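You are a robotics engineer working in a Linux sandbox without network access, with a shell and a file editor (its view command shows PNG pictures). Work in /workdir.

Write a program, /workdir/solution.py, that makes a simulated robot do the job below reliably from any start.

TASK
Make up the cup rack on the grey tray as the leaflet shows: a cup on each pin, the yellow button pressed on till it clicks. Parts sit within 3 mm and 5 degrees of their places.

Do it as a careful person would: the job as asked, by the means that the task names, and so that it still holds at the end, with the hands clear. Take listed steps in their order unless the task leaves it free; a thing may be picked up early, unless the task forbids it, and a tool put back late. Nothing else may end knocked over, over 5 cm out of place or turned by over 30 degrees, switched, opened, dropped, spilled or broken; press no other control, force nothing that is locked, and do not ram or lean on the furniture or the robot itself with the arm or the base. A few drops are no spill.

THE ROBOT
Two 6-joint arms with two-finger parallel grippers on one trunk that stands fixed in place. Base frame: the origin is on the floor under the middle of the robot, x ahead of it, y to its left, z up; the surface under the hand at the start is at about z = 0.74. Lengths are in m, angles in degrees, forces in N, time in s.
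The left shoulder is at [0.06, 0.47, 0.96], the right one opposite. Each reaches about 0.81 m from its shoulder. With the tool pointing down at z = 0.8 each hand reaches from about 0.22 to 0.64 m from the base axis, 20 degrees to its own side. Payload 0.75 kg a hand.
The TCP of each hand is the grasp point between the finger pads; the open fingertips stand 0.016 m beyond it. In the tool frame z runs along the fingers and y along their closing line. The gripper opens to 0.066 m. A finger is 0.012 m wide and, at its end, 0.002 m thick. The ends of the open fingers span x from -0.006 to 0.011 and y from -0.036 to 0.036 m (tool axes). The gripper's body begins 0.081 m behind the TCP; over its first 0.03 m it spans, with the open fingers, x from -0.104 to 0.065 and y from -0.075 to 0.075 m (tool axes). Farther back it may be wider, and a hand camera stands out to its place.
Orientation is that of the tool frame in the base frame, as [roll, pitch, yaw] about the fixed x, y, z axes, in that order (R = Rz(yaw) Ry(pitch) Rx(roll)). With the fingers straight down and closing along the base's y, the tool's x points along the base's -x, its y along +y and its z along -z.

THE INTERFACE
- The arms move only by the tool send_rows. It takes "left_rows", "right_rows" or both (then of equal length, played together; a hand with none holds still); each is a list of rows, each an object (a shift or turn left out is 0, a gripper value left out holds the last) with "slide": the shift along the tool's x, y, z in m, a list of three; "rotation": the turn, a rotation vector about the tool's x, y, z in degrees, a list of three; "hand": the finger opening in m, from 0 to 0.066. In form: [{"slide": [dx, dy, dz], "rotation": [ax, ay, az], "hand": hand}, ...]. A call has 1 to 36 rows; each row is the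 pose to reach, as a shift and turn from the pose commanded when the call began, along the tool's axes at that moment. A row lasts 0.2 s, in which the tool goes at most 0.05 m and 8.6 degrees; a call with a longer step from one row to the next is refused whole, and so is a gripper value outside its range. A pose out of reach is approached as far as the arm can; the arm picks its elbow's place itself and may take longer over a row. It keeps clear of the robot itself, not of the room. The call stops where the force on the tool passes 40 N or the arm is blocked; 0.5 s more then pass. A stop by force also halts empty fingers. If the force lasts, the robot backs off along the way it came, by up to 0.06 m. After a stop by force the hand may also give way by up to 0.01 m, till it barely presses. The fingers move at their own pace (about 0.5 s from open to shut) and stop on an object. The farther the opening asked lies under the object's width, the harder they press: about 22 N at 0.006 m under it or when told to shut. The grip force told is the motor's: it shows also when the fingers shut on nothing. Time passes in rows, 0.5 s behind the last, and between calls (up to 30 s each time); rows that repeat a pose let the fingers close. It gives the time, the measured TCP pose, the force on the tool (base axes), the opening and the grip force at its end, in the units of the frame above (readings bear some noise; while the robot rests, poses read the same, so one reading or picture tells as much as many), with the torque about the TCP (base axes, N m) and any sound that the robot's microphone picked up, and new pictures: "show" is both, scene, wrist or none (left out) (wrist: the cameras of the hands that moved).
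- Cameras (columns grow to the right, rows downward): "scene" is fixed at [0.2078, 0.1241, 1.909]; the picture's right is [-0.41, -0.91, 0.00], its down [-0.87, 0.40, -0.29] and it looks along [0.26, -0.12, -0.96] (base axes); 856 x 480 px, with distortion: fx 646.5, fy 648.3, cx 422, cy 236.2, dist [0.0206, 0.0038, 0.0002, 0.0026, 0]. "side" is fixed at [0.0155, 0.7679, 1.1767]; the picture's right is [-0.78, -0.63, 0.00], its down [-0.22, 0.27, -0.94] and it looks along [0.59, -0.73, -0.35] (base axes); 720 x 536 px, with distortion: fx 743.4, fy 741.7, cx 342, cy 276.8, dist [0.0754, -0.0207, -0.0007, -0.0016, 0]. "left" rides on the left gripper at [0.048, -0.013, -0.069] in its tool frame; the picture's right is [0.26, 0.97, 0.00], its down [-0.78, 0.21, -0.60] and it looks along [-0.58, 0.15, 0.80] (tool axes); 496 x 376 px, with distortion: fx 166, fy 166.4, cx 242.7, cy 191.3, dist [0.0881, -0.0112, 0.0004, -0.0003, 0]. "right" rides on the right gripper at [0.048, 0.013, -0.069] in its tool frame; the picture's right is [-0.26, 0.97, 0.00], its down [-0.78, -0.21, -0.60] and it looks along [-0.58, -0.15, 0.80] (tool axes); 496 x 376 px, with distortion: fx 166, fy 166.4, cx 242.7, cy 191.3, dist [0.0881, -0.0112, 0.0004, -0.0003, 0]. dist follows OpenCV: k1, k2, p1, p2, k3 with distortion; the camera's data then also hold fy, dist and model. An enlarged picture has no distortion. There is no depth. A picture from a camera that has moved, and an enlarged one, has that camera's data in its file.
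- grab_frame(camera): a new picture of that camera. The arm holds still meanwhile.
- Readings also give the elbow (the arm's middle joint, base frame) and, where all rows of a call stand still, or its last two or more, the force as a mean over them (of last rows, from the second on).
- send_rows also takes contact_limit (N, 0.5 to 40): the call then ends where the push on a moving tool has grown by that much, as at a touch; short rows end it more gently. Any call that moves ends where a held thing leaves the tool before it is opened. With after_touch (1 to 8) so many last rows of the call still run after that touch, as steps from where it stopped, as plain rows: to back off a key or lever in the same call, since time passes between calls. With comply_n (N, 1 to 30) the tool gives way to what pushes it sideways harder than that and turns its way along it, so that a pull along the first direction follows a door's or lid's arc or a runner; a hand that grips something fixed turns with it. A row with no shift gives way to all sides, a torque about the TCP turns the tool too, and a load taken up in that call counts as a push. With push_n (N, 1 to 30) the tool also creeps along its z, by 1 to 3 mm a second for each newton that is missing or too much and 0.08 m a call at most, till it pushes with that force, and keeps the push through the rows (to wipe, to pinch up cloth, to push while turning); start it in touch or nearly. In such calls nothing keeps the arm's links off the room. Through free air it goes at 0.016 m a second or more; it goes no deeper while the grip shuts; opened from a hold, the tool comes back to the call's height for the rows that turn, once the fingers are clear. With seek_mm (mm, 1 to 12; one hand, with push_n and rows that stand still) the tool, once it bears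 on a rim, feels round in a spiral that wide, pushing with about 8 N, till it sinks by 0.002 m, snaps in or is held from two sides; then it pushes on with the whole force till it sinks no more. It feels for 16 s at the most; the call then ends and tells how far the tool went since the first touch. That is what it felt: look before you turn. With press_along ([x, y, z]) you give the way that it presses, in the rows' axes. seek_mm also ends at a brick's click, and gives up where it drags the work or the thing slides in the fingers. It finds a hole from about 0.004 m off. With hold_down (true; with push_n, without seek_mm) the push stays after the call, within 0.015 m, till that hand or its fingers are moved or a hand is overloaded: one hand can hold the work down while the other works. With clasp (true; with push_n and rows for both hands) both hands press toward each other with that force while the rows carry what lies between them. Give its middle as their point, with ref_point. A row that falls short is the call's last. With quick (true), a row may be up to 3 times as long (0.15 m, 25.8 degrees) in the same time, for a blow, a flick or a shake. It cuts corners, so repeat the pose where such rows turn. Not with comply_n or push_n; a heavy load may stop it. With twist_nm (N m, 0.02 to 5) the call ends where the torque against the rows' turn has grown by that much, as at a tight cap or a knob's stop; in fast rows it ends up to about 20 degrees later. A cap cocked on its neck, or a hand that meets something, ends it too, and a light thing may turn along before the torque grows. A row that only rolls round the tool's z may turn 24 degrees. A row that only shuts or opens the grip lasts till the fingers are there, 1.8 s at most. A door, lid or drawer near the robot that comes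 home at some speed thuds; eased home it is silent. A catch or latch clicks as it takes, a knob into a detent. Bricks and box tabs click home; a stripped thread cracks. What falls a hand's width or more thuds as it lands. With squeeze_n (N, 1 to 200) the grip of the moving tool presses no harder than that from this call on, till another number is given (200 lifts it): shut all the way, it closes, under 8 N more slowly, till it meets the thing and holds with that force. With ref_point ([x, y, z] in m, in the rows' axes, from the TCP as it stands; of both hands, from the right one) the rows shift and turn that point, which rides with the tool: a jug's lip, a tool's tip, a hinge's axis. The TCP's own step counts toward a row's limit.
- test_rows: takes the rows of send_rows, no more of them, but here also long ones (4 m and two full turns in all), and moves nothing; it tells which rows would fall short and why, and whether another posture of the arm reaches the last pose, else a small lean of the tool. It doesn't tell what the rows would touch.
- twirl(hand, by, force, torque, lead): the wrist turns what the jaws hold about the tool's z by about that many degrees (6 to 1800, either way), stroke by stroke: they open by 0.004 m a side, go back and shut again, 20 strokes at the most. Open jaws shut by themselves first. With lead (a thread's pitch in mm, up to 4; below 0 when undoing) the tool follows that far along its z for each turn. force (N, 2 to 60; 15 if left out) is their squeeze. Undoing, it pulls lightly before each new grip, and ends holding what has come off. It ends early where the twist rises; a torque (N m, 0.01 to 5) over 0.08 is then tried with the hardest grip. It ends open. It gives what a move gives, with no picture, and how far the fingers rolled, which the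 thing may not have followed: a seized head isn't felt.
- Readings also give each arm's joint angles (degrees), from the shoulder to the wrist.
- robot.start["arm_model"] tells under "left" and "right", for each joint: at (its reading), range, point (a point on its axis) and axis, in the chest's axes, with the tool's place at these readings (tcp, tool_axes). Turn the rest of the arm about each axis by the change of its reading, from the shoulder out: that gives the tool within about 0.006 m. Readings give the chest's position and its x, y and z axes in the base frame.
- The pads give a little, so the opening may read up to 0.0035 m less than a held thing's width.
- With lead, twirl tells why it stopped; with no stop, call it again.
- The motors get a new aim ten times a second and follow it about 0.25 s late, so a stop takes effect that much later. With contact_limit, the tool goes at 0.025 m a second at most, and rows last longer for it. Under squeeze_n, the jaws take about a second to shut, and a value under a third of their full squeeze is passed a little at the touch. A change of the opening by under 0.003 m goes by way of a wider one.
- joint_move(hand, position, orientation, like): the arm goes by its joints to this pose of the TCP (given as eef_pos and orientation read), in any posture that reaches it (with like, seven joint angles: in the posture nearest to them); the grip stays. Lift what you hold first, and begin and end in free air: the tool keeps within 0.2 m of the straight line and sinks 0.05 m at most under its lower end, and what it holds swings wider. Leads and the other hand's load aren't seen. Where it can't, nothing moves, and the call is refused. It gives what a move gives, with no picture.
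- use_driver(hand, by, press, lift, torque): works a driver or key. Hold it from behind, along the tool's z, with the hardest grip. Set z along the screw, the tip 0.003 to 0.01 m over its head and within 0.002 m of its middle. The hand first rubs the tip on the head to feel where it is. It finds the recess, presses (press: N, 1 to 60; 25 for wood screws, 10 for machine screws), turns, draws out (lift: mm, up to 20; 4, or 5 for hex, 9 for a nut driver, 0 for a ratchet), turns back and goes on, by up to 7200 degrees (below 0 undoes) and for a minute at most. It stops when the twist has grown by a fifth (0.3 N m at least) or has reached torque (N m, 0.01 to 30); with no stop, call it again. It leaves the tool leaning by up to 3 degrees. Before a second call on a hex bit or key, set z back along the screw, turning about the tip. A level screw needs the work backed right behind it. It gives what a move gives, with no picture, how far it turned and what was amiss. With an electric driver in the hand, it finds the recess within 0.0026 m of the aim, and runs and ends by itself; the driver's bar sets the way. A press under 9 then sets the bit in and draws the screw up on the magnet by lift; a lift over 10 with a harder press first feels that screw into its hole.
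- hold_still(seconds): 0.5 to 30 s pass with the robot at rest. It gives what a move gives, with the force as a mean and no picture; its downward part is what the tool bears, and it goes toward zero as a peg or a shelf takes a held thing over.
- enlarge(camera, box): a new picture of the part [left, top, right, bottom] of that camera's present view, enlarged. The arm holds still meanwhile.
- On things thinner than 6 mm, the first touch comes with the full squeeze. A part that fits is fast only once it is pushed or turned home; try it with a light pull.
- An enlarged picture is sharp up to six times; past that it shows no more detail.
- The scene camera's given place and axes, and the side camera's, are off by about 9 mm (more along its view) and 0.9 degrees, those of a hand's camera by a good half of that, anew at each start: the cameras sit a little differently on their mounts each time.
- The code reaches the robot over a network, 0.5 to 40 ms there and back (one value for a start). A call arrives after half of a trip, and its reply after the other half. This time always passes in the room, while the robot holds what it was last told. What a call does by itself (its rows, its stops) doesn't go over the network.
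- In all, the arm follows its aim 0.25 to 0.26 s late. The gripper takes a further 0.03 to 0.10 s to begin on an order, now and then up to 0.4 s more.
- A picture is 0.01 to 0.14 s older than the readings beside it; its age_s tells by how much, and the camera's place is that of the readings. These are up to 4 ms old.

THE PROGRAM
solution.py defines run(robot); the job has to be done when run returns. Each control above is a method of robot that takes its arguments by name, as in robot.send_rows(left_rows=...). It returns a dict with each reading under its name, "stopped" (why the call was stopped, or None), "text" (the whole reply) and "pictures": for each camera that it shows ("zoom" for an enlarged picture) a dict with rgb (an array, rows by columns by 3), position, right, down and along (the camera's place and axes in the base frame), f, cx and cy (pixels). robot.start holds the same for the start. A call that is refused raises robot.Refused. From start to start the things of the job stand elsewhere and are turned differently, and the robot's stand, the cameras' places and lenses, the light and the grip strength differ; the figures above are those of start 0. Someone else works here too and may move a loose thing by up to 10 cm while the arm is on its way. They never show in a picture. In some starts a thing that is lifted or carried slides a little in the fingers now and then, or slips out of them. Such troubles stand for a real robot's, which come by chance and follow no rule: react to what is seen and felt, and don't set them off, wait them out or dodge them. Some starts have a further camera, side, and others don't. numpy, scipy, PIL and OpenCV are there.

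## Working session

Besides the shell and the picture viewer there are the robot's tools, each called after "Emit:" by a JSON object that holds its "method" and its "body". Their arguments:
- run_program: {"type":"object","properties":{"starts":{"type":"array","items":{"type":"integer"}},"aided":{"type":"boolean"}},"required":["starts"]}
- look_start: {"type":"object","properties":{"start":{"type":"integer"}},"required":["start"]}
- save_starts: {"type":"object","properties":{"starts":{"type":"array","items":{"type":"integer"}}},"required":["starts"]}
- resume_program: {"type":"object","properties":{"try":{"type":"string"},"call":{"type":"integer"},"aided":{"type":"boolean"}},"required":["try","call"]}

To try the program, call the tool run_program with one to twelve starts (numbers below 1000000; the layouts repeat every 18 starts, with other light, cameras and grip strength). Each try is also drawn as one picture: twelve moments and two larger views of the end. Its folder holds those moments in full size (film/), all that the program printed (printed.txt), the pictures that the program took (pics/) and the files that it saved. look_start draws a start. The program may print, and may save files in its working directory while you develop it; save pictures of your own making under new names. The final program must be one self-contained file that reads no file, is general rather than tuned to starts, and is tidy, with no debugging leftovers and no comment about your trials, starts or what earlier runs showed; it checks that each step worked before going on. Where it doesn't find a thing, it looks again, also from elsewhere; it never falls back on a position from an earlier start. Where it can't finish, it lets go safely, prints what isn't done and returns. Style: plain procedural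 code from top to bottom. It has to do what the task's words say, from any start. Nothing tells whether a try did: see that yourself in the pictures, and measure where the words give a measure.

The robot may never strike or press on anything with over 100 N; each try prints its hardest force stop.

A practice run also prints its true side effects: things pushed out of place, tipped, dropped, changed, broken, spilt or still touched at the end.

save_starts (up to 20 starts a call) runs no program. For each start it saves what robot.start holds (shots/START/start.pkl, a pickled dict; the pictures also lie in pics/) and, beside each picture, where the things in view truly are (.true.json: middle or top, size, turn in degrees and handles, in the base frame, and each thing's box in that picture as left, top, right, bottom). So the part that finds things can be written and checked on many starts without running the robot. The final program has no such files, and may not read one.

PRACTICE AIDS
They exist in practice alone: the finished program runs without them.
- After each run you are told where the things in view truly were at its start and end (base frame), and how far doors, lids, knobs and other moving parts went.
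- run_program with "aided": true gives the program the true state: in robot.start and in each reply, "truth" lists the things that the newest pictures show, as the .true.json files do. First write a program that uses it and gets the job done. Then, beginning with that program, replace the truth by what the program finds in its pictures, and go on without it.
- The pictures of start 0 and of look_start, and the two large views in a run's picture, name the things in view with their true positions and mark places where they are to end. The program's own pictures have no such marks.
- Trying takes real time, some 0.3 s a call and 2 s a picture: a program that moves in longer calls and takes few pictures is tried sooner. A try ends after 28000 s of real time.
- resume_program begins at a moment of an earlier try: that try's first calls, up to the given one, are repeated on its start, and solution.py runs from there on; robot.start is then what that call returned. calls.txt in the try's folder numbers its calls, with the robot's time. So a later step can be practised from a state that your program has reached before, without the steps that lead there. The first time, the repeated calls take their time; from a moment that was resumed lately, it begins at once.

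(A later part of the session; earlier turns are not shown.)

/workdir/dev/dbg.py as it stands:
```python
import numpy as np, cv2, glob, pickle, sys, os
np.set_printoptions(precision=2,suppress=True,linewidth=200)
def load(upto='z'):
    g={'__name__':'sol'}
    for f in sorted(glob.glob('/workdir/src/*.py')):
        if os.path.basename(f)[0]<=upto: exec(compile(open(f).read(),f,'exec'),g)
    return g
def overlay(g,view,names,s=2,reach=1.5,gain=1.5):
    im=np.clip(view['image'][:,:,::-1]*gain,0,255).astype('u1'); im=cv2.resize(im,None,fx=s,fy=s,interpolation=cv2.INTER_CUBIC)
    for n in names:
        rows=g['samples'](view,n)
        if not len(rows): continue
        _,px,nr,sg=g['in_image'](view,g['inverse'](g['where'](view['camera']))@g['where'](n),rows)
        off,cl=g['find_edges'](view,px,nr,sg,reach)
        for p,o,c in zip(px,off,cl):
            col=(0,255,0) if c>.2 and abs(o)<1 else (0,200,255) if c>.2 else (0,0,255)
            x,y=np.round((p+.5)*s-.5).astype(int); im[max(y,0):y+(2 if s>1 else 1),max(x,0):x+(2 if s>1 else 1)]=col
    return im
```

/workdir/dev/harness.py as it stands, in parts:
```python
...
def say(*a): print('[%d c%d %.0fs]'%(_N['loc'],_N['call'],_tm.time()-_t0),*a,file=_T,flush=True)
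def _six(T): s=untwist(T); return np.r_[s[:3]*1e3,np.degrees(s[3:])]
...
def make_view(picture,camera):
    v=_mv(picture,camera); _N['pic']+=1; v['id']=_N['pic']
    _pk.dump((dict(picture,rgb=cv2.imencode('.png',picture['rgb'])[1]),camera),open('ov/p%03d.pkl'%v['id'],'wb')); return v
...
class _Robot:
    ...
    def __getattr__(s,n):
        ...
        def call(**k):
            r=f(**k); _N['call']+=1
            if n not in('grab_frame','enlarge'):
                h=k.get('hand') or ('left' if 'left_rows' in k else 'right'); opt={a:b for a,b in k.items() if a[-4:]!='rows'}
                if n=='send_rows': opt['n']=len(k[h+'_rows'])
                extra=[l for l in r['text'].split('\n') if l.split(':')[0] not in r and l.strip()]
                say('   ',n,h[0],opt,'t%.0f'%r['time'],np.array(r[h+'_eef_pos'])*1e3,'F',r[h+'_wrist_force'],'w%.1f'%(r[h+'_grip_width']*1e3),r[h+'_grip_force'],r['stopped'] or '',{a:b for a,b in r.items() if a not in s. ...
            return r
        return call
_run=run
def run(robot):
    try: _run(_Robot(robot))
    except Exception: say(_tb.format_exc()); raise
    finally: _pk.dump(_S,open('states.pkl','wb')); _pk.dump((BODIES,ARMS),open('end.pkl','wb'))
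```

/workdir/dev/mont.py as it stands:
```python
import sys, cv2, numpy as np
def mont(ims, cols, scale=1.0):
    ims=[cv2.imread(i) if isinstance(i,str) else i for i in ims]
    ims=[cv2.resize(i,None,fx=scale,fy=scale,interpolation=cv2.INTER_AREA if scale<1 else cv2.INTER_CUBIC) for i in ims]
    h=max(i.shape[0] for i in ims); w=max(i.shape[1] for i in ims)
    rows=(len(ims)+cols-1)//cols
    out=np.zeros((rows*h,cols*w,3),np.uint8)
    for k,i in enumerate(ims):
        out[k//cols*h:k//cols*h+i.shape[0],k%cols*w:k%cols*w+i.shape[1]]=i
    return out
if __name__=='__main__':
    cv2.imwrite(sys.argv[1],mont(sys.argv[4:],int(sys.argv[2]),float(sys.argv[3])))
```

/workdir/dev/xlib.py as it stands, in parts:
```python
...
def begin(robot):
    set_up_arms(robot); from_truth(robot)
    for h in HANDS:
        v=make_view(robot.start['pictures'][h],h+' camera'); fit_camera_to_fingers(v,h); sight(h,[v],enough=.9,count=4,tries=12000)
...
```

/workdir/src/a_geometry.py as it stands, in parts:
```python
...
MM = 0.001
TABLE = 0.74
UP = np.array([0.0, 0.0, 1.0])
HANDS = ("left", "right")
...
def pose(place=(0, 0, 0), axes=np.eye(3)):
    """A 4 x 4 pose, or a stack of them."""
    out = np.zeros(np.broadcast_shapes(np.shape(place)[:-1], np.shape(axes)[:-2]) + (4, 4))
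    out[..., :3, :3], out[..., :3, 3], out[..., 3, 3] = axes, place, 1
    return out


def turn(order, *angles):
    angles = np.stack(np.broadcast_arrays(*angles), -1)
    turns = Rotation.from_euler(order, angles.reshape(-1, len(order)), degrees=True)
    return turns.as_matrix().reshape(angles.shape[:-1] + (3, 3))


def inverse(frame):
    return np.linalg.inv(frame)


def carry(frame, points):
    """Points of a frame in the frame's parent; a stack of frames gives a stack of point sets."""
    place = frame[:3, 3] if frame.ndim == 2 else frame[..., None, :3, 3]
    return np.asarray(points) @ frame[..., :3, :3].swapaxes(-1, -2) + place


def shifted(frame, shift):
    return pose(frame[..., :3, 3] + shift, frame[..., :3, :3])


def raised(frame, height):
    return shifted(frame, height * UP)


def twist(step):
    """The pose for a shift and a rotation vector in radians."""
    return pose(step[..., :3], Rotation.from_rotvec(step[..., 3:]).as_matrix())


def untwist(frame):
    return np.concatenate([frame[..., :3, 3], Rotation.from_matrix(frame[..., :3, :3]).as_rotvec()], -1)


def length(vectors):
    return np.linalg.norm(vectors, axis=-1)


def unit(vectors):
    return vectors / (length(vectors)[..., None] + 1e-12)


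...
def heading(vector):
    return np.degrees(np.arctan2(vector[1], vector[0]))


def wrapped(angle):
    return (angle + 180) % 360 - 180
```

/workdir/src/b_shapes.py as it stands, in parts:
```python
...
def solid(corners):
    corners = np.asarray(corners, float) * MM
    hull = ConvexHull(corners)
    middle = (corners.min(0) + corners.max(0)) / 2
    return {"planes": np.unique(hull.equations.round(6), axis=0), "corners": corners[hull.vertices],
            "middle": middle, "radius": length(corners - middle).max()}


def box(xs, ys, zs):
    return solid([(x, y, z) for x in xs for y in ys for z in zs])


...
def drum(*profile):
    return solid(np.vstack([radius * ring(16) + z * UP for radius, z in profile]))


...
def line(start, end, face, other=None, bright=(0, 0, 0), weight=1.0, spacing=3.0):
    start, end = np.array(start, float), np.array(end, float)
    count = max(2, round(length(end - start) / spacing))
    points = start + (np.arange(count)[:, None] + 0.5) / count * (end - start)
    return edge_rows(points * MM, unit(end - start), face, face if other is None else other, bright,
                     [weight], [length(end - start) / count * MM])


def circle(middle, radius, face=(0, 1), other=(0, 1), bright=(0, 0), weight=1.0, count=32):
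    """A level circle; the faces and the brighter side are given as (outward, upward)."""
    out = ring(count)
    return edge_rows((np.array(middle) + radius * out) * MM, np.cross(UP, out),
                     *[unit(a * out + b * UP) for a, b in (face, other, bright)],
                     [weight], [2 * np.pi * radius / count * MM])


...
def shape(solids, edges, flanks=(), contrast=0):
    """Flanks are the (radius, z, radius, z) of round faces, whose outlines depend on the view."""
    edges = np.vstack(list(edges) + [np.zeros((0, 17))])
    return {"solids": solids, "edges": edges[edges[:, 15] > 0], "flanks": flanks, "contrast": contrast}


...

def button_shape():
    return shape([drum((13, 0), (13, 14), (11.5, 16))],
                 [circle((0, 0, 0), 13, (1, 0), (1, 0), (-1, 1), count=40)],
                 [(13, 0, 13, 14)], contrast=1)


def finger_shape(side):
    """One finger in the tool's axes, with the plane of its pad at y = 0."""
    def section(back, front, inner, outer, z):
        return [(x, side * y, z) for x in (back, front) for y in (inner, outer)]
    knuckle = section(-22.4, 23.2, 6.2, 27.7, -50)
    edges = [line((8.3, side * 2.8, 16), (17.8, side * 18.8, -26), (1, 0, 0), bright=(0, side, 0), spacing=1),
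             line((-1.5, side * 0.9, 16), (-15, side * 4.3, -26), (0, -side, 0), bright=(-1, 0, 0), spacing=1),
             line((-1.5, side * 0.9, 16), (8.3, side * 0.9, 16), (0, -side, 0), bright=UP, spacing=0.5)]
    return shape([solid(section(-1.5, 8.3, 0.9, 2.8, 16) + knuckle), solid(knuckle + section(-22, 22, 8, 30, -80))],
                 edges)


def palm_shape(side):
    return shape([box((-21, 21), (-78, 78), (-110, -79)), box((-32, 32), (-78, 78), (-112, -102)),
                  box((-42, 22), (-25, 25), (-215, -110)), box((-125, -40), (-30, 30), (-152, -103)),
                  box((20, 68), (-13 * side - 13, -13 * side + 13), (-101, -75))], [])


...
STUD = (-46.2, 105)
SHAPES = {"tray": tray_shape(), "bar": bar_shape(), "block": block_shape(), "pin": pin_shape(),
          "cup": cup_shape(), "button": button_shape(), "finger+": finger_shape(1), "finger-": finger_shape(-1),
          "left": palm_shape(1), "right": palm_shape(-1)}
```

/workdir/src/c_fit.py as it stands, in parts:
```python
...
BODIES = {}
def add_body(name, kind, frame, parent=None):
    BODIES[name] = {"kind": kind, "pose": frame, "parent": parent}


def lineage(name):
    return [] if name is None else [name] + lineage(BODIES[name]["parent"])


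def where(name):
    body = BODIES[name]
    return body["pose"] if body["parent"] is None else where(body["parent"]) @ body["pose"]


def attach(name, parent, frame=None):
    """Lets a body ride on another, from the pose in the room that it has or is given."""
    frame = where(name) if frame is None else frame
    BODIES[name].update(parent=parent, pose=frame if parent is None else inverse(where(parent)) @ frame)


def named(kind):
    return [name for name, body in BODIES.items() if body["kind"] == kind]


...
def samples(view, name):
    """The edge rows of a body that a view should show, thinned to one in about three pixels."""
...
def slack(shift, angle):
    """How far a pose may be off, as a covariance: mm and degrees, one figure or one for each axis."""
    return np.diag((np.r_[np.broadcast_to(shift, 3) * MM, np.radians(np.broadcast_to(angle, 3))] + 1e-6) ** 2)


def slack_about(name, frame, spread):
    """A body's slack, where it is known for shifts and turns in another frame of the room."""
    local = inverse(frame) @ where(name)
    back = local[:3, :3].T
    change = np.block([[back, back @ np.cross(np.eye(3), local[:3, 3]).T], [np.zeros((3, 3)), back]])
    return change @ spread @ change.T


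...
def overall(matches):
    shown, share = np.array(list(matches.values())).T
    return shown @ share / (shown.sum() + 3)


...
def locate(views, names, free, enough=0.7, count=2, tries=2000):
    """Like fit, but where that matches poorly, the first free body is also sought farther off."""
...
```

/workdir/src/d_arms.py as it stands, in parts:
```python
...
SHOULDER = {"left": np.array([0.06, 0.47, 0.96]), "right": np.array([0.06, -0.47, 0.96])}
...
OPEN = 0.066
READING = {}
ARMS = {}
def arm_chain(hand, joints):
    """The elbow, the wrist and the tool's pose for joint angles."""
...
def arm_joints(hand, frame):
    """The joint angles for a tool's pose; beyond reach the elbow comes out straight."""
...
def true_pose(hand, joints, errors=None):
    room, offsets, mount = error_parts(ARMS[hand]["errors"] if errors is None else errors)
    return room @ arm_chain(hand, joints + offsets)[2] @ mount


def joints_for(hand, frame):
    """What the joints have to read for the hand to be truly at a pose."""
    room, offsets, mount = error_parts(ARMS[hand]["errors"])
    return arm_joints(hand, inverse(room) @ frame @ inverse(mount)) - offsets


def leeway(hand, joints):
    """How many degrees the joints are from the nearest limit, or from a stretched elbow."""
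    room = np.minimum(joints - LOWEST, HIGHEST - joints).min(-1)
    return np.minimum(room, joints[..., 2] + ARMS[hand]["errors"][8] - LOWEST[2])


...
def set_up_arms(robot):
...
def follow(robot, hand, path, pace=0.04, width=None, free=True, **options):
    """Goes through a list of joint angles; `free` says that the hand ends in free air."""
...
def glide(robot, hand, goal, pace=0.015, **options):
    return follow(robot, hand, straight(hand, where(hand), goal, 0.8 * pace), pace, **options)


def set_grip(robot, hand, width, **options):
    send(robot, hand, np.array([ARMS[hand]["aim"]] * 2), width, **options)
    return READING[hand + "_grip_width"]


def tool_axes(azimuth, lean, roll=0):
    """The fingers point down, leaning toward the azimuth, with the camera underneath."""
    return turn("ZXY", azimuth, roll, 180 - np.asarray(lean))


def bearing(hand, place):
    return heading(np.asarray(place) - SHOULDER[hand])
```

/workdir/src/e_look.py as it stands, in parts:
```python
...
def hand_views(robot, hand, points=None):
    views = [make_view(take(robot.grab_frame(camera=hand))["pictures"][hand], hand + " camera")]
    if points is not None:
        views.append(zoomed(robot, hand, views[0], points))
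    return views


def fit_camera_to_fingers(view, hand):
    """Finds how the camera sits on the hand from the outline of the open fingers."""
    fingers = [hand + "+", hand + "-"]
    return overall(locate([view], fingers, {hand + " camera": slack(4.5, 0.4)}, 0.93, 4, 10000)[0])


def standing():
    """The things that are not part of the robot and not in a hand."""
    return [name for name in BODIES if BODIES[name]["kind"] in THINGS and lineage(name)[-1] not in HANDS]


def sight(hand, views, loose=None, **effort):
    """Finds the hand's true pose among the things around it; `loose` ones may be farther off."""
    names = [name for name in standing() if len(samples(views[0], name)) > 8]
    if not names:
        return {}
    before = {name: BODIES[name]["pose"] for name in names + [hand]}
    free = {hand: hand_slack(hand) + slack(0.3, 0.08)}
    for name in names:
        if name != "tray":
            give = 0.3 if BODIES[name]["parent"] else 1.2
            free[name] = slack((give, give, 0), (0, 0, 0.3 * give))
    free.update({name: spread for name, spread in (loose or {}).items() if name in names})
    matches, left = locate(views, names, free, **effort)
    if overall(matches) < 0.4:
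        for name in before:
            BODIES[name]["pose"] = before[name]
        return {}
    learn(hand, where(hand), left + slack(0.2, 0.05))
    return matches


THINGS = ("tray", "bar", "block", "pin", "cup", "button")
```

View /workdir/dev/a.png

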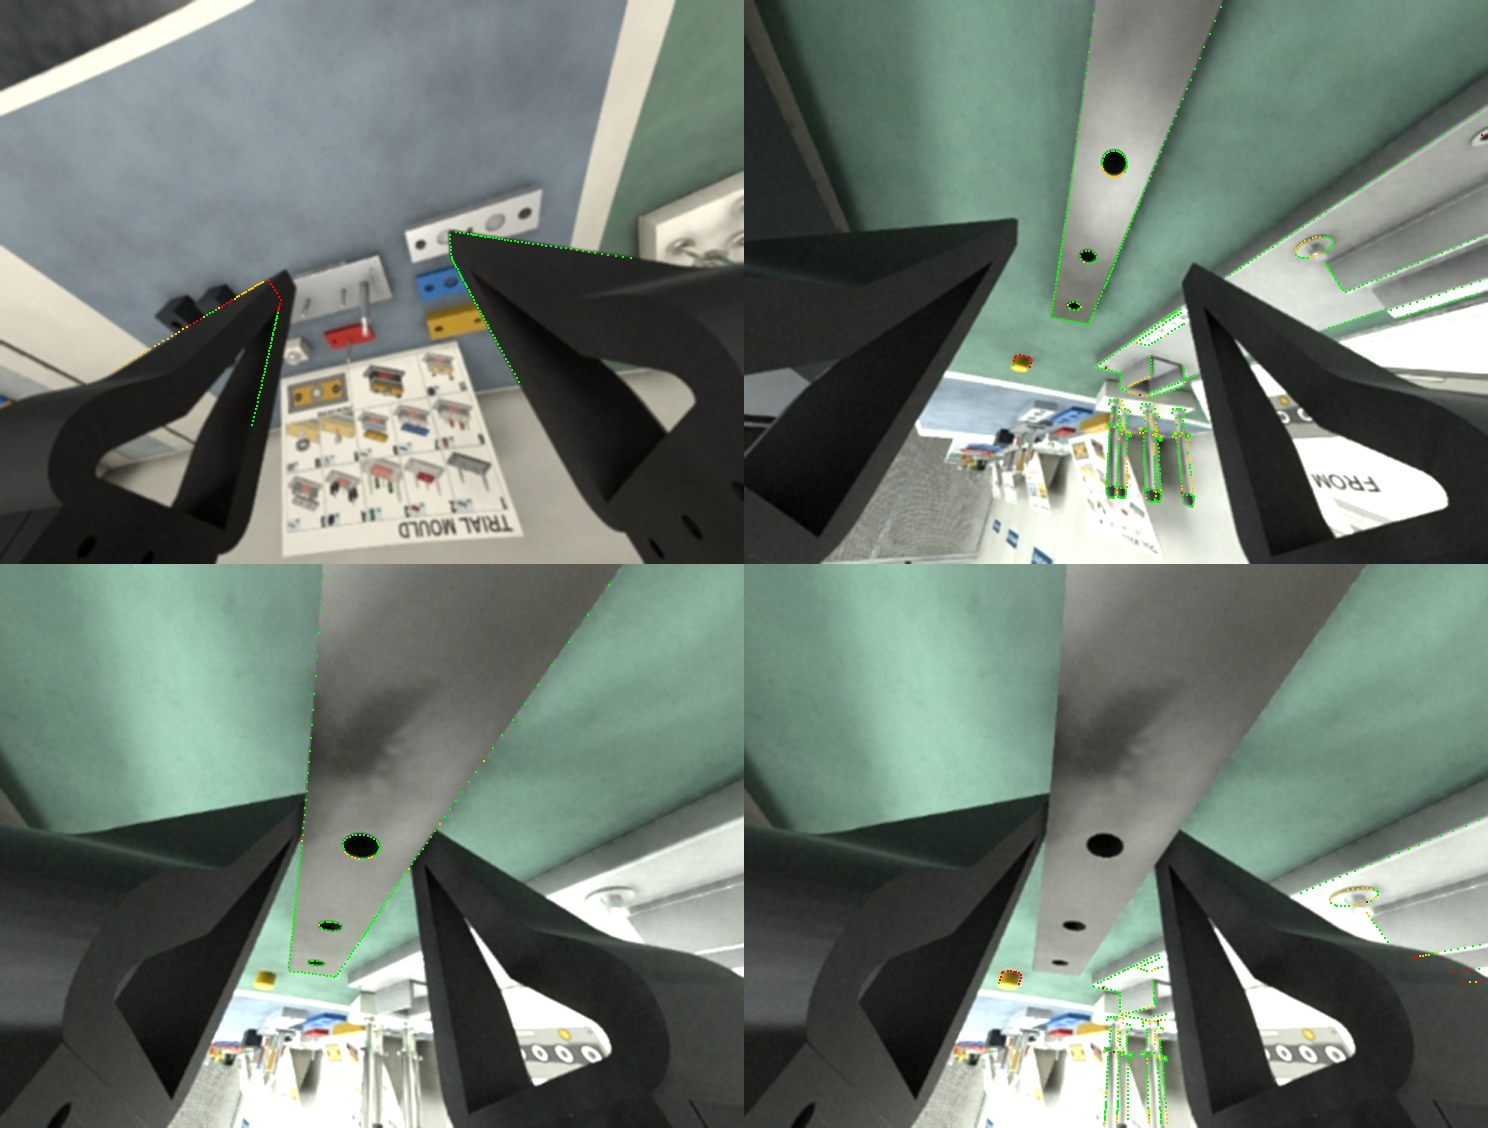

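```bash
cd /workdir; python3 - <<'E'
s=open('src/b_shapes.py').read()
a=s.index('def button_shape'); b=s.index('def finger_shape')
s=s[:a]+'''def button_shape():
    return shape([drum((13, 0), (13, 14), (11.5, 16))],
                 [circle((0, 0, 0), 13, (1, 0), (1, 0), count=40), circle((0, 0, 15.5), 12.3, (0, 1), (1, 1), count=40)],
                 [(13, 0, 13, 14)])


def leaflet_shape():
    corners = [(0, -210, 0), (0, 210, 0), (150, 210, 266), (150, -210, 266)]
    return shape([solid(corners + [(200, -210, 0), (200, 210, 0)])],
                 [line(start, end, (-0.87, 0, 0.5), spacing=8) for start, end in zip(corners, corners[1:] + corners[:1])])


'''+s[b:]
s=s.replace('''"left": palm_shape(1), "right": palm_shape(-1)}''','''"left": palm_shape(1), "right": palm_shape(-1), "leaflet": leaflet_shape(),
          "stand": shape([box((-300, 180), (-620, 620), (0, 100))], [])}''')
open('src/b_shapes.py','w').write(s)
s=open('src/e_look.py').read()
s=s.replace('''    fingers = [hand + "+", hand + "-"]
    return overall(locate([view], fingers,''','''    fingers = [hand + "+", hand + "-"]
    view = dict(view, image=np.maximum(view["image"], np.percentile(view["image"], 24, axis=(0, 1)).astype(np.float32)))
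    return overall(locate([view], fingers,''')
s=s.replace('''    return [name for name in BODIES if BODIES[name]["kind"] in THINGS and lineage(name)[-1] not in HANDS]
''','''    return [name for name in BODIES if BODIES[name]["kind"] in SHAPES and lineage(name)[-1] not in HANDS]
''')
s=s.replace('''    names = [name for name in standing() if len(samples(views[0], name)) > 8]''','''    names = [name for name in standing() if name not in ("leaflet", "stand") and len(samples(views[0], name)) > 8]''')
s=s.replace('''THINGS = ("tray", "bar", "block", "pin", "cup", "button")


''','')
open('src/e_look.py','w').write(s)
E
cat > src/g_plan.py <<'E'
# ---------------------------------------------------------------- keeping clear, and choosing grips

def skin(solids, spacing):
    """Points all over the faces of some solids."""
    points = []
    for part in solids:
        for triangle in part["corners"][ConvexHull(part["corners"]).simplices]:
            count = int(2 * length(triangle - np.roll(triangle, 1, 0)).max() / spacing) + 1
            mix = [(a, b, count - a - b) for a in range(count + 1) for b in range(count + 1 - a)]
            points.append(np.array(mix) / count @ triangle)
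    points = np.vstack([part["corners"] for part in solids] + points)
    return points[np.unique(np.round(points / spacing), axis=0, return_index=True)[1]]


SKINS = {kind: skin(SHAPES[kind]["solids"], (14 if kind in HANDS else 8) * MM)
         for kind in ("left", "right", "finger+", "finger-", "bar", "pin", "cup", "button")}


def gap(points, spare=(), reach=0.05):
    """For each set of points, how far it is from the nearest standing thing."""
    flat = points.reshape(-1, 3).astype(np.float32)
    least = np.minimum(4 * (flat[:, 2] - TABLE), reach)
    low = np.flatnonzero(flat[:, 2] < TABLE + 0.33)
    x, y, z = flat[low].T.copy()
    for name in standing():
        if name in spare:
            continue
        frame, solids = where(name), SHAPES[BODIES[name]["kind"]]["solids"]
        corners = carry(frame, np.vstack([part["corners"] for part in solids]))
        start, end = corners.min(0) - reach, corners.max(0) + reach
        near = low[(z < end[2]) & (x > start[0]) & (x < end[0]) & (y > start[1]) & (y < end[1])]
        local = carry(inverse(frame), flat[near])
        for part in solids if len(near) else ():
            least[near] = np.minimum(least[near], (local @ part["planes"][:, :3].T + part["planes"][:, 3]).max(1))
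    return least.reshape(points.shape[:-1]).min(-1)


def clearance(hand, joints, width, spare=()):
    """For each set of joint angles, the room that arm, hand and load have; the fingers may touch `spare`."""
    frames = true_pose(hand, joints)
    elbow, wrist, _ = arm_chain(hand, joints)
    forearm = np.linspace(elbow, wrist, 10).swapaxes(0, 1)
    near = [SKINS["finger+"] + (0, width / 2, 0), SKINS["finger-"] - (0, width / 2, 0)]
    load = ARMS[hand]["holds"]
    if load:
        near.append(carry(BODIES[load]["pose"], SKINS[BODIES[load]["kind"]]))
    return np.minimum.reduce([gap(carry(frames, np.vstack(near)), spare), gap(carry(frames, SKINS[hand])) - 4 * MM,
                              gap(forearm, reach=0.09) - 0.045])


def leg_costs(hand, starts, ends, width, count):
    """What straight moves of the joints cost, by their length and by how near they come to things."""
    joints = np.linspace(starts, ends, count)
    frames = true_pose(hand, joints.reshape(-1, 6)).reshape(count, -1, 4, 4)
    room = clearance(hand, joints.reshape(-1, 6), width).reshape(count, -1)
    load = ARMS[hand]["holds"]
    lowest = (frames @ BODIES[load]["pose"] if load else frames)[..., 2, 3]
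    toll = 1 + 12 * np.clip(1 - room / 0.035, 0, 2) ** 2 + 3 * np.clip((TABLE + 0.13 - lowest) / 0.05, 0, 1)
    steps = length(np.diff(frames[..., :3, 3], axis=0)) + 0.001 * np.abs(ends - starts).max(-1) / count
    least = np.minimum(np.minimum(room[0], room[-1]) - 2 * MM, 8 * MM)
    return (steps * (toll[1:] + toll[:-1]) / 2).sum(0) + 100 * (room.min(0) < least) + 100 * (room[-1] < -2 * MM)


def ways_out(hand, joints, width):
    """The cheapest few stops above and behind a pose, with what it costs to get there."""
    frame = true_pose(hand, joints)
    inward = unit((SHOULDER[hand] - frame[:3, 3]) * (1, 1, 0))
    shifts = [up * UP + back * inward + side * np.cross(UP, inward) for up in (0, 0.035, 0.075, 0.115, 0.16, 0.2)
              for back, side in ((0, 0), (0.03, 0), (0.07, 0), (0.13, 0), (0.06, 0.06), (0.06, -0.06))]
    stops = joints_for(hand, shifted(frame, np.array(shifts)))
    stops = np.vstack([joints, stops[leeway(hand, stops) > 0]])
    return stops, leg_costs(hand, np.broadcast_to(joints, stops.shape), stops, width, 9)


def travel(robot, hand, goal, width=None):
    """Takes the hand to a pose by a way that keeps clear of everything known."""
    opening = READING[hand + "_grip_width"] if width is None else max(width, READING[hand + "_grip_width"])
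    start, end = ARMS[hand]["joints"], joints_for(hand, goal)
    (outs, out_costs), (ins, in_costs) = ways_out(hand, start, opening), ways_out(hand, end, opening)
    first, second = np.indices((len(outs), len(ins))).reshape(2, -1)
    known = out_costs[first] + in_costs[second]
    places = [true_pose(hand, stops)[:, :3, 3] for stops in (outs, ins)]
    span = length(places[0][first] - places[1][second])
    lower = np.minimum(places[0][first, 2], places[1][second, 2])
    tried = np.unique(np.concatenate([np.argsort(known + span - liking * lower)[:6] for liking in (0, 2, 4, 8, 30)]))
    costs = known[tried] + leg_costs(hand, outs[first[tried]], ins[second[tried]], opening, 24)
    best = tried[costs.argmin()]
    if costs.min() > 100:
        return False
    return follow(robot, hand, [outs[first[best]], ins[second[best]], end], width=width)


def park(robot, hand):
    side = np.sign(SHOULDER[hand][1])
    goal = pose(SHOULDER[hand] + (0.09, 0.3 * side, 0.11), tool_axes(73 * side, 10))
    return length(where(hand)[:3, 3] - goal[:3, 3]) < 0.05 or travel(robot, hand, goal, OPEN)


# For each kind of part: its width, its height, the heights at which it may be held (the best
# first), the opening to come to it with, and how deep it sits in or on its seat. All in mm.
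PARTS = {"bar": {"width": 40, "top": 18, "holds": (10,), "opening": 56, "depth": 22},
         "button": {"width": 26, "top": 16, "holds": (10,), "opening": 46, "depth": 9},
         "pin": {"width": 16, "top": 143, "holds": (100, 112, 88, 122), "opening": 36, "depth": 17},
         "cup": {"width": 40, "top": 88, "holds": (76, 56), "opening": 58, "depth": 85}}
PADS = {"bar": 15, "button": 13, "pin": 9, "cup": 9}


def pad(kind):
    """The point between the fingers that is brought to a part's axis."""
    return pose(np.array([3.4, 0, PADS[kind]]) * MM)


def grip_pose(kind, axes, height, along=0):
    """The hand's pose in the frame of a part."""
    return pose(np.stack(np.broadcast_arrays(0, along, height), -1) * MM, axes) @ inverse(pad(kind))


def stand_off(kind, height):
    """The hand's step back along its fingers to where it is well clear of a part."""
    return pose((0, 0, -(PARTS[kind]["top"] - height + 38) * MM))


def reach_costs(hand, frames):
    joints = joints_for(hand, frames)
    room = leeway(hand, joints)
    return np.where(room > 0, 3 * np.exp(-room / 4) + np.clip(np.abs(joints[..., 3]) - 30, 0, None) / 40, np.inf)


def station_costs(hand, kind, frames, height, rise, spare, most=6):
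    """What it costs to have the hand at each pose, with the way in along the fingers and the way up."""
    ways = np.stack([frames, frames @ stand_off(kind, height), raised(frames, rise)])
    costs = reach_costs(hand, ways).max(0)
    order = np.argsort(costs)
    chosen = order[np.isfinite(costs[order])][:most]
    out = np.full(len(frames), np.inf)
    if len(chosen):
        ways = np.concatenate([ways, [frames @ twist(untwist(stand_off(kind, height)) / 2)]])[:, chosen]
        room = clearance(hand, joints_for(hand, ways).reshape(-1, 6), PARTS[kind]["opening"] * MM, spare)
        room = room.reshape(4, -1).min(0)
        out[chosen] = np.where(room > 1.5 * MM, costs[chosen] + 6 * np.exp(-room / (5 * MM)), np.inf)
    return out


def round_station(hand, name, place, rise, lean, height):
    """The best azimuth, and its cost, for holding a round part at a place."""
    kind = BODIES[name]["kind"]
    offsets = np.array([0, 10, -10, 20, -20, 32, -32, 45, -45, 60, -60, 78, -78])
    azimuths = bearing(hand, place) + offsets
    frames = pose(place) @ grip_pose(kind, tool_axes(azimuths, lean), height)
    before = dict(BODIES[name])
    attach(name, None, pose(place))
    costs = station_costs(hand, kind, frames, height, rise, [name], len(offsets)) + np.abs(offsets) / 100
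    BODIES[name].update(before)
    return costs.min(), azimuths[costs.argmin()]


def plan_round(name, place, rise, hands=HANDS, origin=None):
    """The cheapest way for one hand to take a round part and set it at a place, coming down by `rise`."""
    kind = BODIES[name]["kind"]
    origin = where(name)[:3, 3] if origin is None else origin
    best = {"cost": np.inf}
    options = [(abs(lean - 20) / 25 + max(lean - 33, 0) / 4 + 0.4 * rank, lean, height)
               for lean in (5, 12, 20, 27, 33, 39, 45) for rank, height in enumerate(PARTS[kind]["holds"])]
    for cost, lean, height in sorted(options):
        for hand in hands:
            if cost > best["cost"] - 0.3 or max(length((end - SHOULDER[hand])[:2]) for end in (origin, place)) \
                    > 0.61 + 0.21 * np.sin(np.radians(lean)):
                continue
            put_cost, put_azimuth = round_station(hand, name, place, rise, lean, height)
            if cost + put_cost < best["cost"]:
                take_cost, take_azimuth = round_station(hand, name, origin, 0.03, lean, height)
                if cost + put_cost + take_cost < best["cost"]:
                    best = {"cost": cost + put_cost + take_cost, "hand": hand, "name": name, "height": height,
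                            "grip": grip_pose(kind, tool_axes(take_azimuth, lean), height),
                            "turn": put_azimuth - take_azimuth}
    return best


def bar_grips(along):
    """Grips across the bar, leaning along it and up to a little askew, with what that costs."""
    side, lean, skew, roll = np.meshgrid((90, -90), (10, 20, 28, 35, 40, 45), np.arange(-16, 17, 4),
                                         np.arange(-12, 13, 3))
    axes = turn("y", roll.ravel()) @ tool_axes((side + skew).ravel(), lean.ravel())
    costs = np.abs(lean - 20) / 25 + np.clip(lean - 35, 0, None) / 5 + (skew ** 2 + roll ** 2) / 50
    return grip_pose("bar", axes, 10, np.full(len(axes), along)), costs.ravel()


def plan_bar(origin, goal, along=0, rise=0.035, most=12):
    """The cheapest way for one hand to hold the bar at both poses."""
    grips, costs = bar_grips(along)
    before = dict(BODIES["bar"])
    best = {"cost": np.inf}
    for hand in HANDS:
        rough = costs + reach_costs(hand, origin @ grips) + reach_costs(hand, goal @ grips)
        chosen = np.argsort(rough)[:most]
        total = costs[chosen]
        for frame in (origin, goal) if np.isfinite(rough.min()) else ():
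            attach("bar", None, frame)
            total = total + station_costs(hand, "bar", frame @ grips[chosen], 10, rise, ["bar"], most)
        if np.isfinite(rough.min()) and total.min() < best["cost"]:
            best = {"cost": total.min(), "hand": hand, "name": "bar", "height": 10,
                    "grip": grips[chosen[total.argmin()]], "turn": 0}
    BODIES["bar"].update(before)
    return best


E
cat > dev/t6.py <<'E'
from dbg import *
import json,time,types
g=load('g'); globals().update({k:v for k,v in g.items() if k!='__name__'})
def world(s):
    BODIES.clear(); ARMS.clear(); st=pickle.load(open(f'/workdir/shots/{s}/start.pkl','rb')); set_up_arms(types.SimpleNamespace(start=st))
    T={}
    for f in glob.glob(f'/workdir/shots/{s}/pics/*.true.json'):
        for t in json.load(open(f))['things']: T[(t['name'],tuple(t['centre']))]=t
    if s==7: T[0]={'name':'grey set-up tray','centre':[.488,-.09],'foot_top_z':[.74],'yaw':-90}
    for t in T.values():
        kind={'rack bar':'bar','mandrel pin':'pin','trimmed cup':'cup','lot button':'button','grey set-up tray':'tray'}.get(t['name'])
        if kind: add_body(kind+(str(len(named(kind))+1) if kind in('pin','cup') else ''),kind,pose([*t['centre'][:2],t['foot_top_z'][0]],turn('z',wrapped(2*(t['yaw']+90))/2)))
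    P=np.array([where(n)[:3,3] for n in named('pin')]); R=where('pin1')[:3,:3]; L=P@R; c=R@((L.min(0)+L.max(0))/2); add_body('block','block',pose([*c[:2],.74],R))
    add_body('stand','stand',pose([0,0,.74])); add_body('leaflet','leaflet',pose(where('tray')[:3,3]+(.235,0,0)))
if __name__=='__main__':
  for s in range(18):
    world(s); t=time.time(); p=plan_bar(where('bar'),raised(where('tray'),.02))
    def d(p):
        if 'grip' not in p: return 'none'
        z=p['grip'][:3,2]; y=p['grip'][:3,1]
        return '%s cost %.1f lean %.0f misalign %.0f'%(p['hand'],p['cost'],np.degrees(np.arccos(-z[2])),np.degrees(np.arccos(abs(y[0]))))
    e=min([plan_bar(where('bar'),where('bar'),a,0) for a in(-145,145)],key=lambda p:p['cost'])
    print(s,where('bar')[:2,3],'centre:',d(p),'| end:',d(e),'%.1fs'%(time.time()-t))
E
cd dev; python3 t5.py | tail -1;  python3 t6.py
```

```text
[ 0.77 -0.42 -0.96  1.09  0.41] [0.27 3.51 2.73 3.28 0.14] [0.09 0.26 0.27 0.28 0.29]
0 [0.62 0.09] centre: left cost 6.8 lean 36 misalign 10 | end: none 0.1s
1 [ 0.63 -0.21] centre: right cost 2.0 lean 20 misalign 3 | end: right cost 1.2 lean 20 misalign 3 0.1s
2 [0.64 0.19] centre: left cost 5.8 lean 22 misalign 10 | end: left cost 2.5 lean 21 misalign 7 0.1s
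3 [ 0.66 -0.1 ] centre: none | end: right cost 4.8 lean 22 misalign 10 0.1s
4 [0.3  0.05] centre: right cost 0.7 lean 20 misalign 0 | end: right cost 0.0 lean 20 misalign 0 0.1s
5 [0.62 0.07] centre: left cost 13.3 lean 38 misalign 18 | end: left cost 2.8 lean 21 misalign 7 0.1s
6 [ 0.67 -0.14] centre: right cost 13.5 lean 38 misalign 18 | end: none 0.1s
7 [ 0.62 -0.09] centre: right cost 5.4 lean 36 misalign 9 | end: right cost 3.6 lean 10 misalign 3 0.1s
8 [0.64 0.25] centre: left cost 2.8 lean 28 misalign 5 | end: left cost 1.2 lean 20 misalign 3 0.1s
9 [0.62 0.07] centre: left cost 18.7 lean 40 misalign 20 | end: right cost 7.0 lean 29 misalign 10 0.1s
10 [ 0.63 -0.15] centre: right cost 4.2 lean 35 misalign 5 | end: right cost 1.3 lean 10 misalign 3 0.1s
11 [ 0.65 -0.09] centre: none | end: right cost 9.4 lean 25 misalign 14 0.1s
12 [0.66 0.23] centre: left cost 6.3 lean 29 misalign 10 | end: left cost 4.1 lean 13 misalign 9 0.0s
13 [ 0.65 -0.12] centre: right cost 14.0 lean 38 misalign 18 | end: none 0.1s
14 [0.64 0.18] centre: left cost 4.2 lean 29 misalign 7 | end: left cost 1.9 lean 28 misalign 5 0.1s
15 [ 0.63 -0.08] centre: right cost 11.5 lean 38 misalign 15 | end: right cost 1.8 lean 20 misalign 5 0.1s
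16 [ 0.61 -0.08] centre: right cost 8.8 lean 37 misalign 13 | end: right cost 1.7 lean 20 misalign 5 0.1s
17 [0.69 0.19] centre: left cost 19.0 lean 40 misalign 20 | end: none 0.1s
```

```bash
cd /workdir; cat > src/h_handle.py <<'E'
# ---------------------------------------------------------------- taking and setting down

def corners_of(name, frame=None):
    corners = np.vstack([part["corners"] for part in SHAPES[BODIES[name]["kind"]]["solids"]])
    return carry(where(name) if frame is None else frame, corners)


def miss(hand, goal, point):
    """How far a point of the hand is from where it would be with the hand at the goal."""
    return carry(where(hand), point) - carry(goal, point)


def steer(robot, hand, goal, point, within, height=2 * MM, tries=4):
    """Corrects the hand till a point of it is sideways within that distance of its goal."""
    for _ in range(tries):
        error = miss(hand, goal, point)
        if length(error[:2]) < within and abs(error[2]) < height:
            return True
        glide(robot, hand, raised(goal, error[2] * (abs(error[2]) < height)), 0.012)
    return length(miss(hand, goal, point)[:2]) < within


def upright_like(frame, yaw):
    return pose(frame[:3, 3], turn("z", yaw))


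def holding(hand, kind):
    return abs(READING[hand + "_grip_width"] / MM - PARTS[kind]["width"] - 1) < 6


def see_load(hand, views, wide=False):
    """Finds how the held part lies in the fingers."""
    name = ARMS[hand]["holds"]
    kind = BODIES[name]["kind"]
    spread = slack((6, 1, 6), (4, 12, 4)) if wide else slack((2, 0.6, 2), (1.5, 4, 1.5))
    before = BODIES[name]["pose"]
    share = overall(locate(views, [name], {name: slack_about(name, where(hand) @ pad(kind), spread)}, 0.72)[0])
    if share < 0.5:
        BODIES[name]["pose"] = before
    return share >= 0.5 or not wide and see_load(hand, views, True)


def see_part(robot, hand, name, give):
    """Looks at a standing part with a hand's camera; tells whether it is there."""
    bar = BODIES[name]["kind"] == "bar"
    views = hand_views(robot, hand, None if bar else corners_of(name))
    matches = sight(hand, views, {name: slack((give, give, 0), (0, 0, 0.4 * give * bar))})
    return name in matches and matches[name][1] > 0.5


def pick(robot, plan):
    """Takes a part as planned and lifts it off its place; tells whether it is in the hand."""
    hand, name, grip = plan["hand"], plan["name"], plan["grip"]
    kind = BODIES[name]["kind"]
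    opening, back, middle = PARTS[kind]["opening"] * MM, stand_off(kind, plan["height"]), pad(kind)[:3, 3]
    yaw = heading(where(name)[:3, 0]) if kind == "bar" else 0
    attach(name, BODIES[name]["parent"], upright_like(where(name), yaw))
    if not park(robot, HANDS[hand == "left"]) or not travel(robot, hand, where(name) @ grip @ back, opening):
        return False
    if not see_part(robot, hand, name, 4):
        return False
    steer(robot, hand, where(name) @ grip @ twist(0.8 * untwist(back)), middle, 3 * MM, 4 * MM)
    glide(robot, hand, where(name) @ grip @ pose((0, 0, -9 * MM)))
    if not see_part(robot, hand, name, 1.5):
        glide(robot, hand, where(hand) @ back)
        return False
    steer(robot, hand, where(name) @ grip, middle, 1.3 * MM, 1.5 * MM)
    resting = where(name)
    set_grip(robot, hand, 0)
    if holding(hand, kind):
        attach(name, hand)
        ARMS[hand]["holds"] = name
        start = where(hand)
        for rise in plan.get("lift", (0.008, 0.018, 0.032)):
            glide(robot, hand, raised(start, rise), 0.008)
        if holding(hand, kind):
            return True
        attach(name, None, resting)
        ARMS[hand]["holds"] = None
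    set_grip(robot, hand, opening)
    glide(robot, hand, where(hand) @ back)
    return False


def seat_pose(seat):
    parent, local = seat
    return local if parent is None else where(parent) @ local


def over_seat(hand, seat, yaw, height):
    """The hand's pose that has its load upright at a height over a seat."""
    load = BODIES[ARMS[hand]["holds"]]
    frame = seat_pose(seat)
    return raised(frame if load["kind"] == "bar" else upright_like(frame, yaw), height) @ inverse(load["pose"])


def height_over(name, seat):
    return where(name)[2, 3] - seat_pose(seat)[2, 3]


def look_over(robot, hand, seat, depth):
    """Finds the held part in the hand and the hand over the seat."""
    name = ARMS[hand]["holds"]
    around = carry(seat_pose(seat), [(x, y, depth) for x in (-0.03, 0.03) for y in (-0.03, 0.03)])
    views = hand_views(robot, hand, None if BODIES[name]["kind"] == "bar" else np.vstack([around, where(name)[:3, 3]]))
    return see_load(hand, views) and bool(sight(hand, views))


def lower(robot, hand, seat, yaw, depth, within):
    """Brings the held part down into or onto its seat; tells whether it went in."""
    name = ARMS[hand]["holds"]
    for attempt in range(6):
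        for height, allowed in ((12 * MM, 3 * within), (4 * MM, within)):
            if not holding(hand, BODIES[name]["kind"]):
                return False
            look_over(robot, hand, seat, depth)
            steer(robot, hand, over_seat(hand, seat, yaw, depth + height), BODIES[name]["pose"][:3, 3], allowed,
                  max(height / 3, 2 * MM), 5)
        entry = max(depth - 11 * MM, -3 * MM)
        glide(robot, hand, over_seat(hand, seat, yaw, entry), 0.005, free=False)
        if height_over(name, seat) < max(depth - 5 * MM, 3 * MM):
            glide(robot, hand, over_seat(hand, seat, yaw, -3 * MM), 0.012, free=False)
            return True
        glide(robot, hand, over_seat(hand, seat, yaw, depth + 12 * MM), 0.008)
    return False


def let_go(robot, hand, seat, height):
    """Opens the fingers and backs off; the part is taken to lie at its seat."""
    name = ARMS[hand]["holds"]
    kind = BODIES[name]["kind"]
    set_grip(robot, hand, (PARTS[kind]["opening"] - 3) * MM)
    ARMS[hand]["holds"] = None
    attach(name, seat[0], seat_pose(seat))
    glide(robot, hand, where(hand) @ stand_off(kind, height), 0.012)


def put(robot, plan, seat, depth, within):
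    hand, name = plan["hand"], plan["name"]
    yaw = heading(where(name)[:3, 0]) + plan["turn"]
    see_load(hand, hand_views(robot, hand))
    if not travel(robot, hand, over_seat(hand, seat, yaw, depth + 20 * MM)):
        return False
    return lower(robot, hand, seat, yaw, depth, within)


E
cat > dev/x2.py <<'E'
def show(p): say('PLAN',{k:v for k,v in p.items() if k!='grip'},'lean %.0f'%np.degrees(np.arccos(-p['grip'][2,2])) if 'grip' in p else '')
def check(robot,h,name,seat):
    v=hand_views(robot,h,None if name=='bar' else corners_of(name)); sight(h,v,{name:slack((1.5,1.5,4),(1,1,.5))}); say('CHECK',name,_six(inverse(seat_pose(seat))@where(name))); attach(name,seat[0],seat_pose(seat))
def run(robot):
    begin(robot)
    P=np.array([where(n)[:3,3] for n in named('pin')]); R=where('pin1')[:3,:3]; L=P@R; c=R@((L.min(0)+L.max(0))/2); add_body('block','block',pose([*c[:2],.74],R))
    add_body('stand','stand',pose([0,0,.74])); add_body('leaflet','leaflet',pose(where('tray')[:3,3]+(.235,0,0)))
    seat=('tray',pose((0,0,.02))); p=plan_bar(where('bar'),seat_pose(seat)); show(p); h=p['hand']
    if not pick(robot,p): return say('no pick')
    say('lifted',_six(inverse(p['grip'])@inverse(BODIES['bar']['pose'])))
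    ok=put(robot,p,seat,.022,1.5*MM); say('put',ok,_six(inverse(p['grip'])@inverse(BODIES['bar']['pose'])))
    let_go(robot,h,seat,10); check(robot,h,'bar',seat)
    for y in (-140,-70):
        seat=('bar',pose((0,y*MM,MM))); p=min([plan_round(n,seat_pose(seat)[:3,3],.037) for n in named('pin') if not BODIES[n]['parent']],key=lambda p:p['cost']); show(p); h=p['hand']
        if not pick(robot,p): return say('no pick')
        ok=put(robot,p,seat,.017,.7*MM); say('put',ok,height_over(p['name'],seat)*1e3); let_go(robot,h,seat,p['height']); check(robot,h,p['name'],seat)
    seat=(p['name'],pose((0,0,.058))); p=min([plan_round(n,seat_pose(seat)[:3,3],.105) for n in named('cup')],key=lambda p:p['cost']); show(p); h=p['hand']
    if not pick(robot,p): return say('no pick')
    ok=put(robot,p,seat,.085,1.5*MM); say('put',ok,height_over(p['name'],seat)*1e3); let_go(robot,h,seat,p['height']); check(robot,h,p['name'],seat)
    seat=('tray',pose(np.r_[STUD,18]*MM)); p=plan_round('button',seat_pose(seat)[:3,3],.03); show(p); h=p['hand']
    if not pick(robot,p): return say('no pick')
    ok=put(robot,p,seat,.009,.7*MM); say('put',ok,height_over(p['name'],seat)*1e3)
    G=shifted(where(h),(seat_pose(seat)-where('button'))[:3,3])
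    for d in (0,8,16,24,32,40,50,60):
        glide(robot,h,raised(G,-d*MM),.005,free=False); say('push',d,(where('button')-seat_pose(seat))[:3,3]*1e3,READING[h+'_wrist_force'])
        if 'click' in READING['text']: say(READING['text']); break
    glide(robot,h,G,.008,free=False); let_go(robot,h,seat,10); check(robot,h,'button',seat)
E
python3 - <<'E'
s=open('/workdir/dev/harness.py').read()
s=s.replace("{a:b for a,b in r.items() if a not in s._r.start}","{a:b for a,b in r.items() if a not in s._r.start and 'mean force' not in a and 'allow a turn' not in a} or ''")
s=s.replace("_run=run\n",'''_F=[]; _fo=follow
def follow(robot,hand,path,*a,**k):
    arm=ARMS[hand]; b=(arm['joints'],arm['way'],arm['lag']); r=_fo(robot,hand,path,*a,**k); G=true_pose(hand,path[-1]); P=BODIES[arm['holds']]['pose'][:3,3] if arm['holds'] else np.zeros(3)
    _F.append((hand,b,path[-1],arm['joints'],arm_joints(hand,arm['aim']),arm['way'],arm['holds'],k.get('free',True),r))
    say('      err',(carry(where(hand),P)-carry(G,P))*1e3,'dq',(arm['joints']-path[-1])*10,'q',arm['joints'].round(0),'way',arm['way'].astype(int)); return r
_run=run
''').replace("_pk.dump((BODIES,ARMS),open('end.pkl','wb'))","_pk.dump((BODIES,ARMS,_F),open('end.pkl','wb'))")
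open('/workdir/dev/harness.py','w').write(s)
E
cd dev; cat > t7.py <<'E'
from t5 import *
ims=[];Q=[]
for s in range(18):
    BODIES.clear(); ARMS.clear(); st=pickle.load(open(f'../shots/{s}/start.pkl','rb')); set_up_arms(types.SimpleNamespace(start=st))
    for h in HANDS:
        v=make_view(st['pictures'][h],h+' camera'); q=fit_camera_to_fingers(v,h); Q.append(q); I=v['image'].mean(2)
        if q<.7: print(s,h,q,np.percentile(I,[5,10,15,20,24,30,40])); ims.append(overlay(g,v,[h+'+',h+'-'],1))
print(np.sort(Q))
if ims: cv2.imwrite('a.png',mont(ims[:4],4))
E
python3 t7.py
```

```text
1 left 0.2622522842483669 [16.08 17.81 20.73 23.2  26.85 51.6  64.34]
1 right 0.673351890197579 [16.7  19.08 22.03 24.05 28.62 51.69 65.22]
3 right 0.29173275667766485 [18.02 19.69 21.75 25.24 31.81 55.99 72.4 ]
4 right 0.08878791094781664 [15.05 18.92 23.39 25.06 29.75 57.29 80.18]
10 right 0.27710611821995484 [19.94 20.95 22.82 26.03 30.4  54.61 66.03]
11 right 0.45016045442648395 [16.36 20.35 22.91 24.51 26.27 52.57 75.4 ]
12 left 0.44650317619984065 [16.51 18.32 19.89 22.6  24.38 41.31 60.47]
16 left 0.33528747992992897 [18.95 20.83 22.45 25.04 28.19 48.48 65.77]
17 left 0.6830845834046211 [16.11 17.5  19.6  23.11 25.48 31.39 59.4 ]
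[0.09 0.26 0.28 0.29 0.34 0.45 0.45 0.67 0.68 0.71 0.87 0.88 0.88 0.91 0.91 0.92 0.92 0.92 0.93 0.93 0.93 0.93 0.93 0.93 0.94 0.94 0.94 0.94 0.94 0.94 0.94 0.95 0.95 0.95 0.95 0.96]
```

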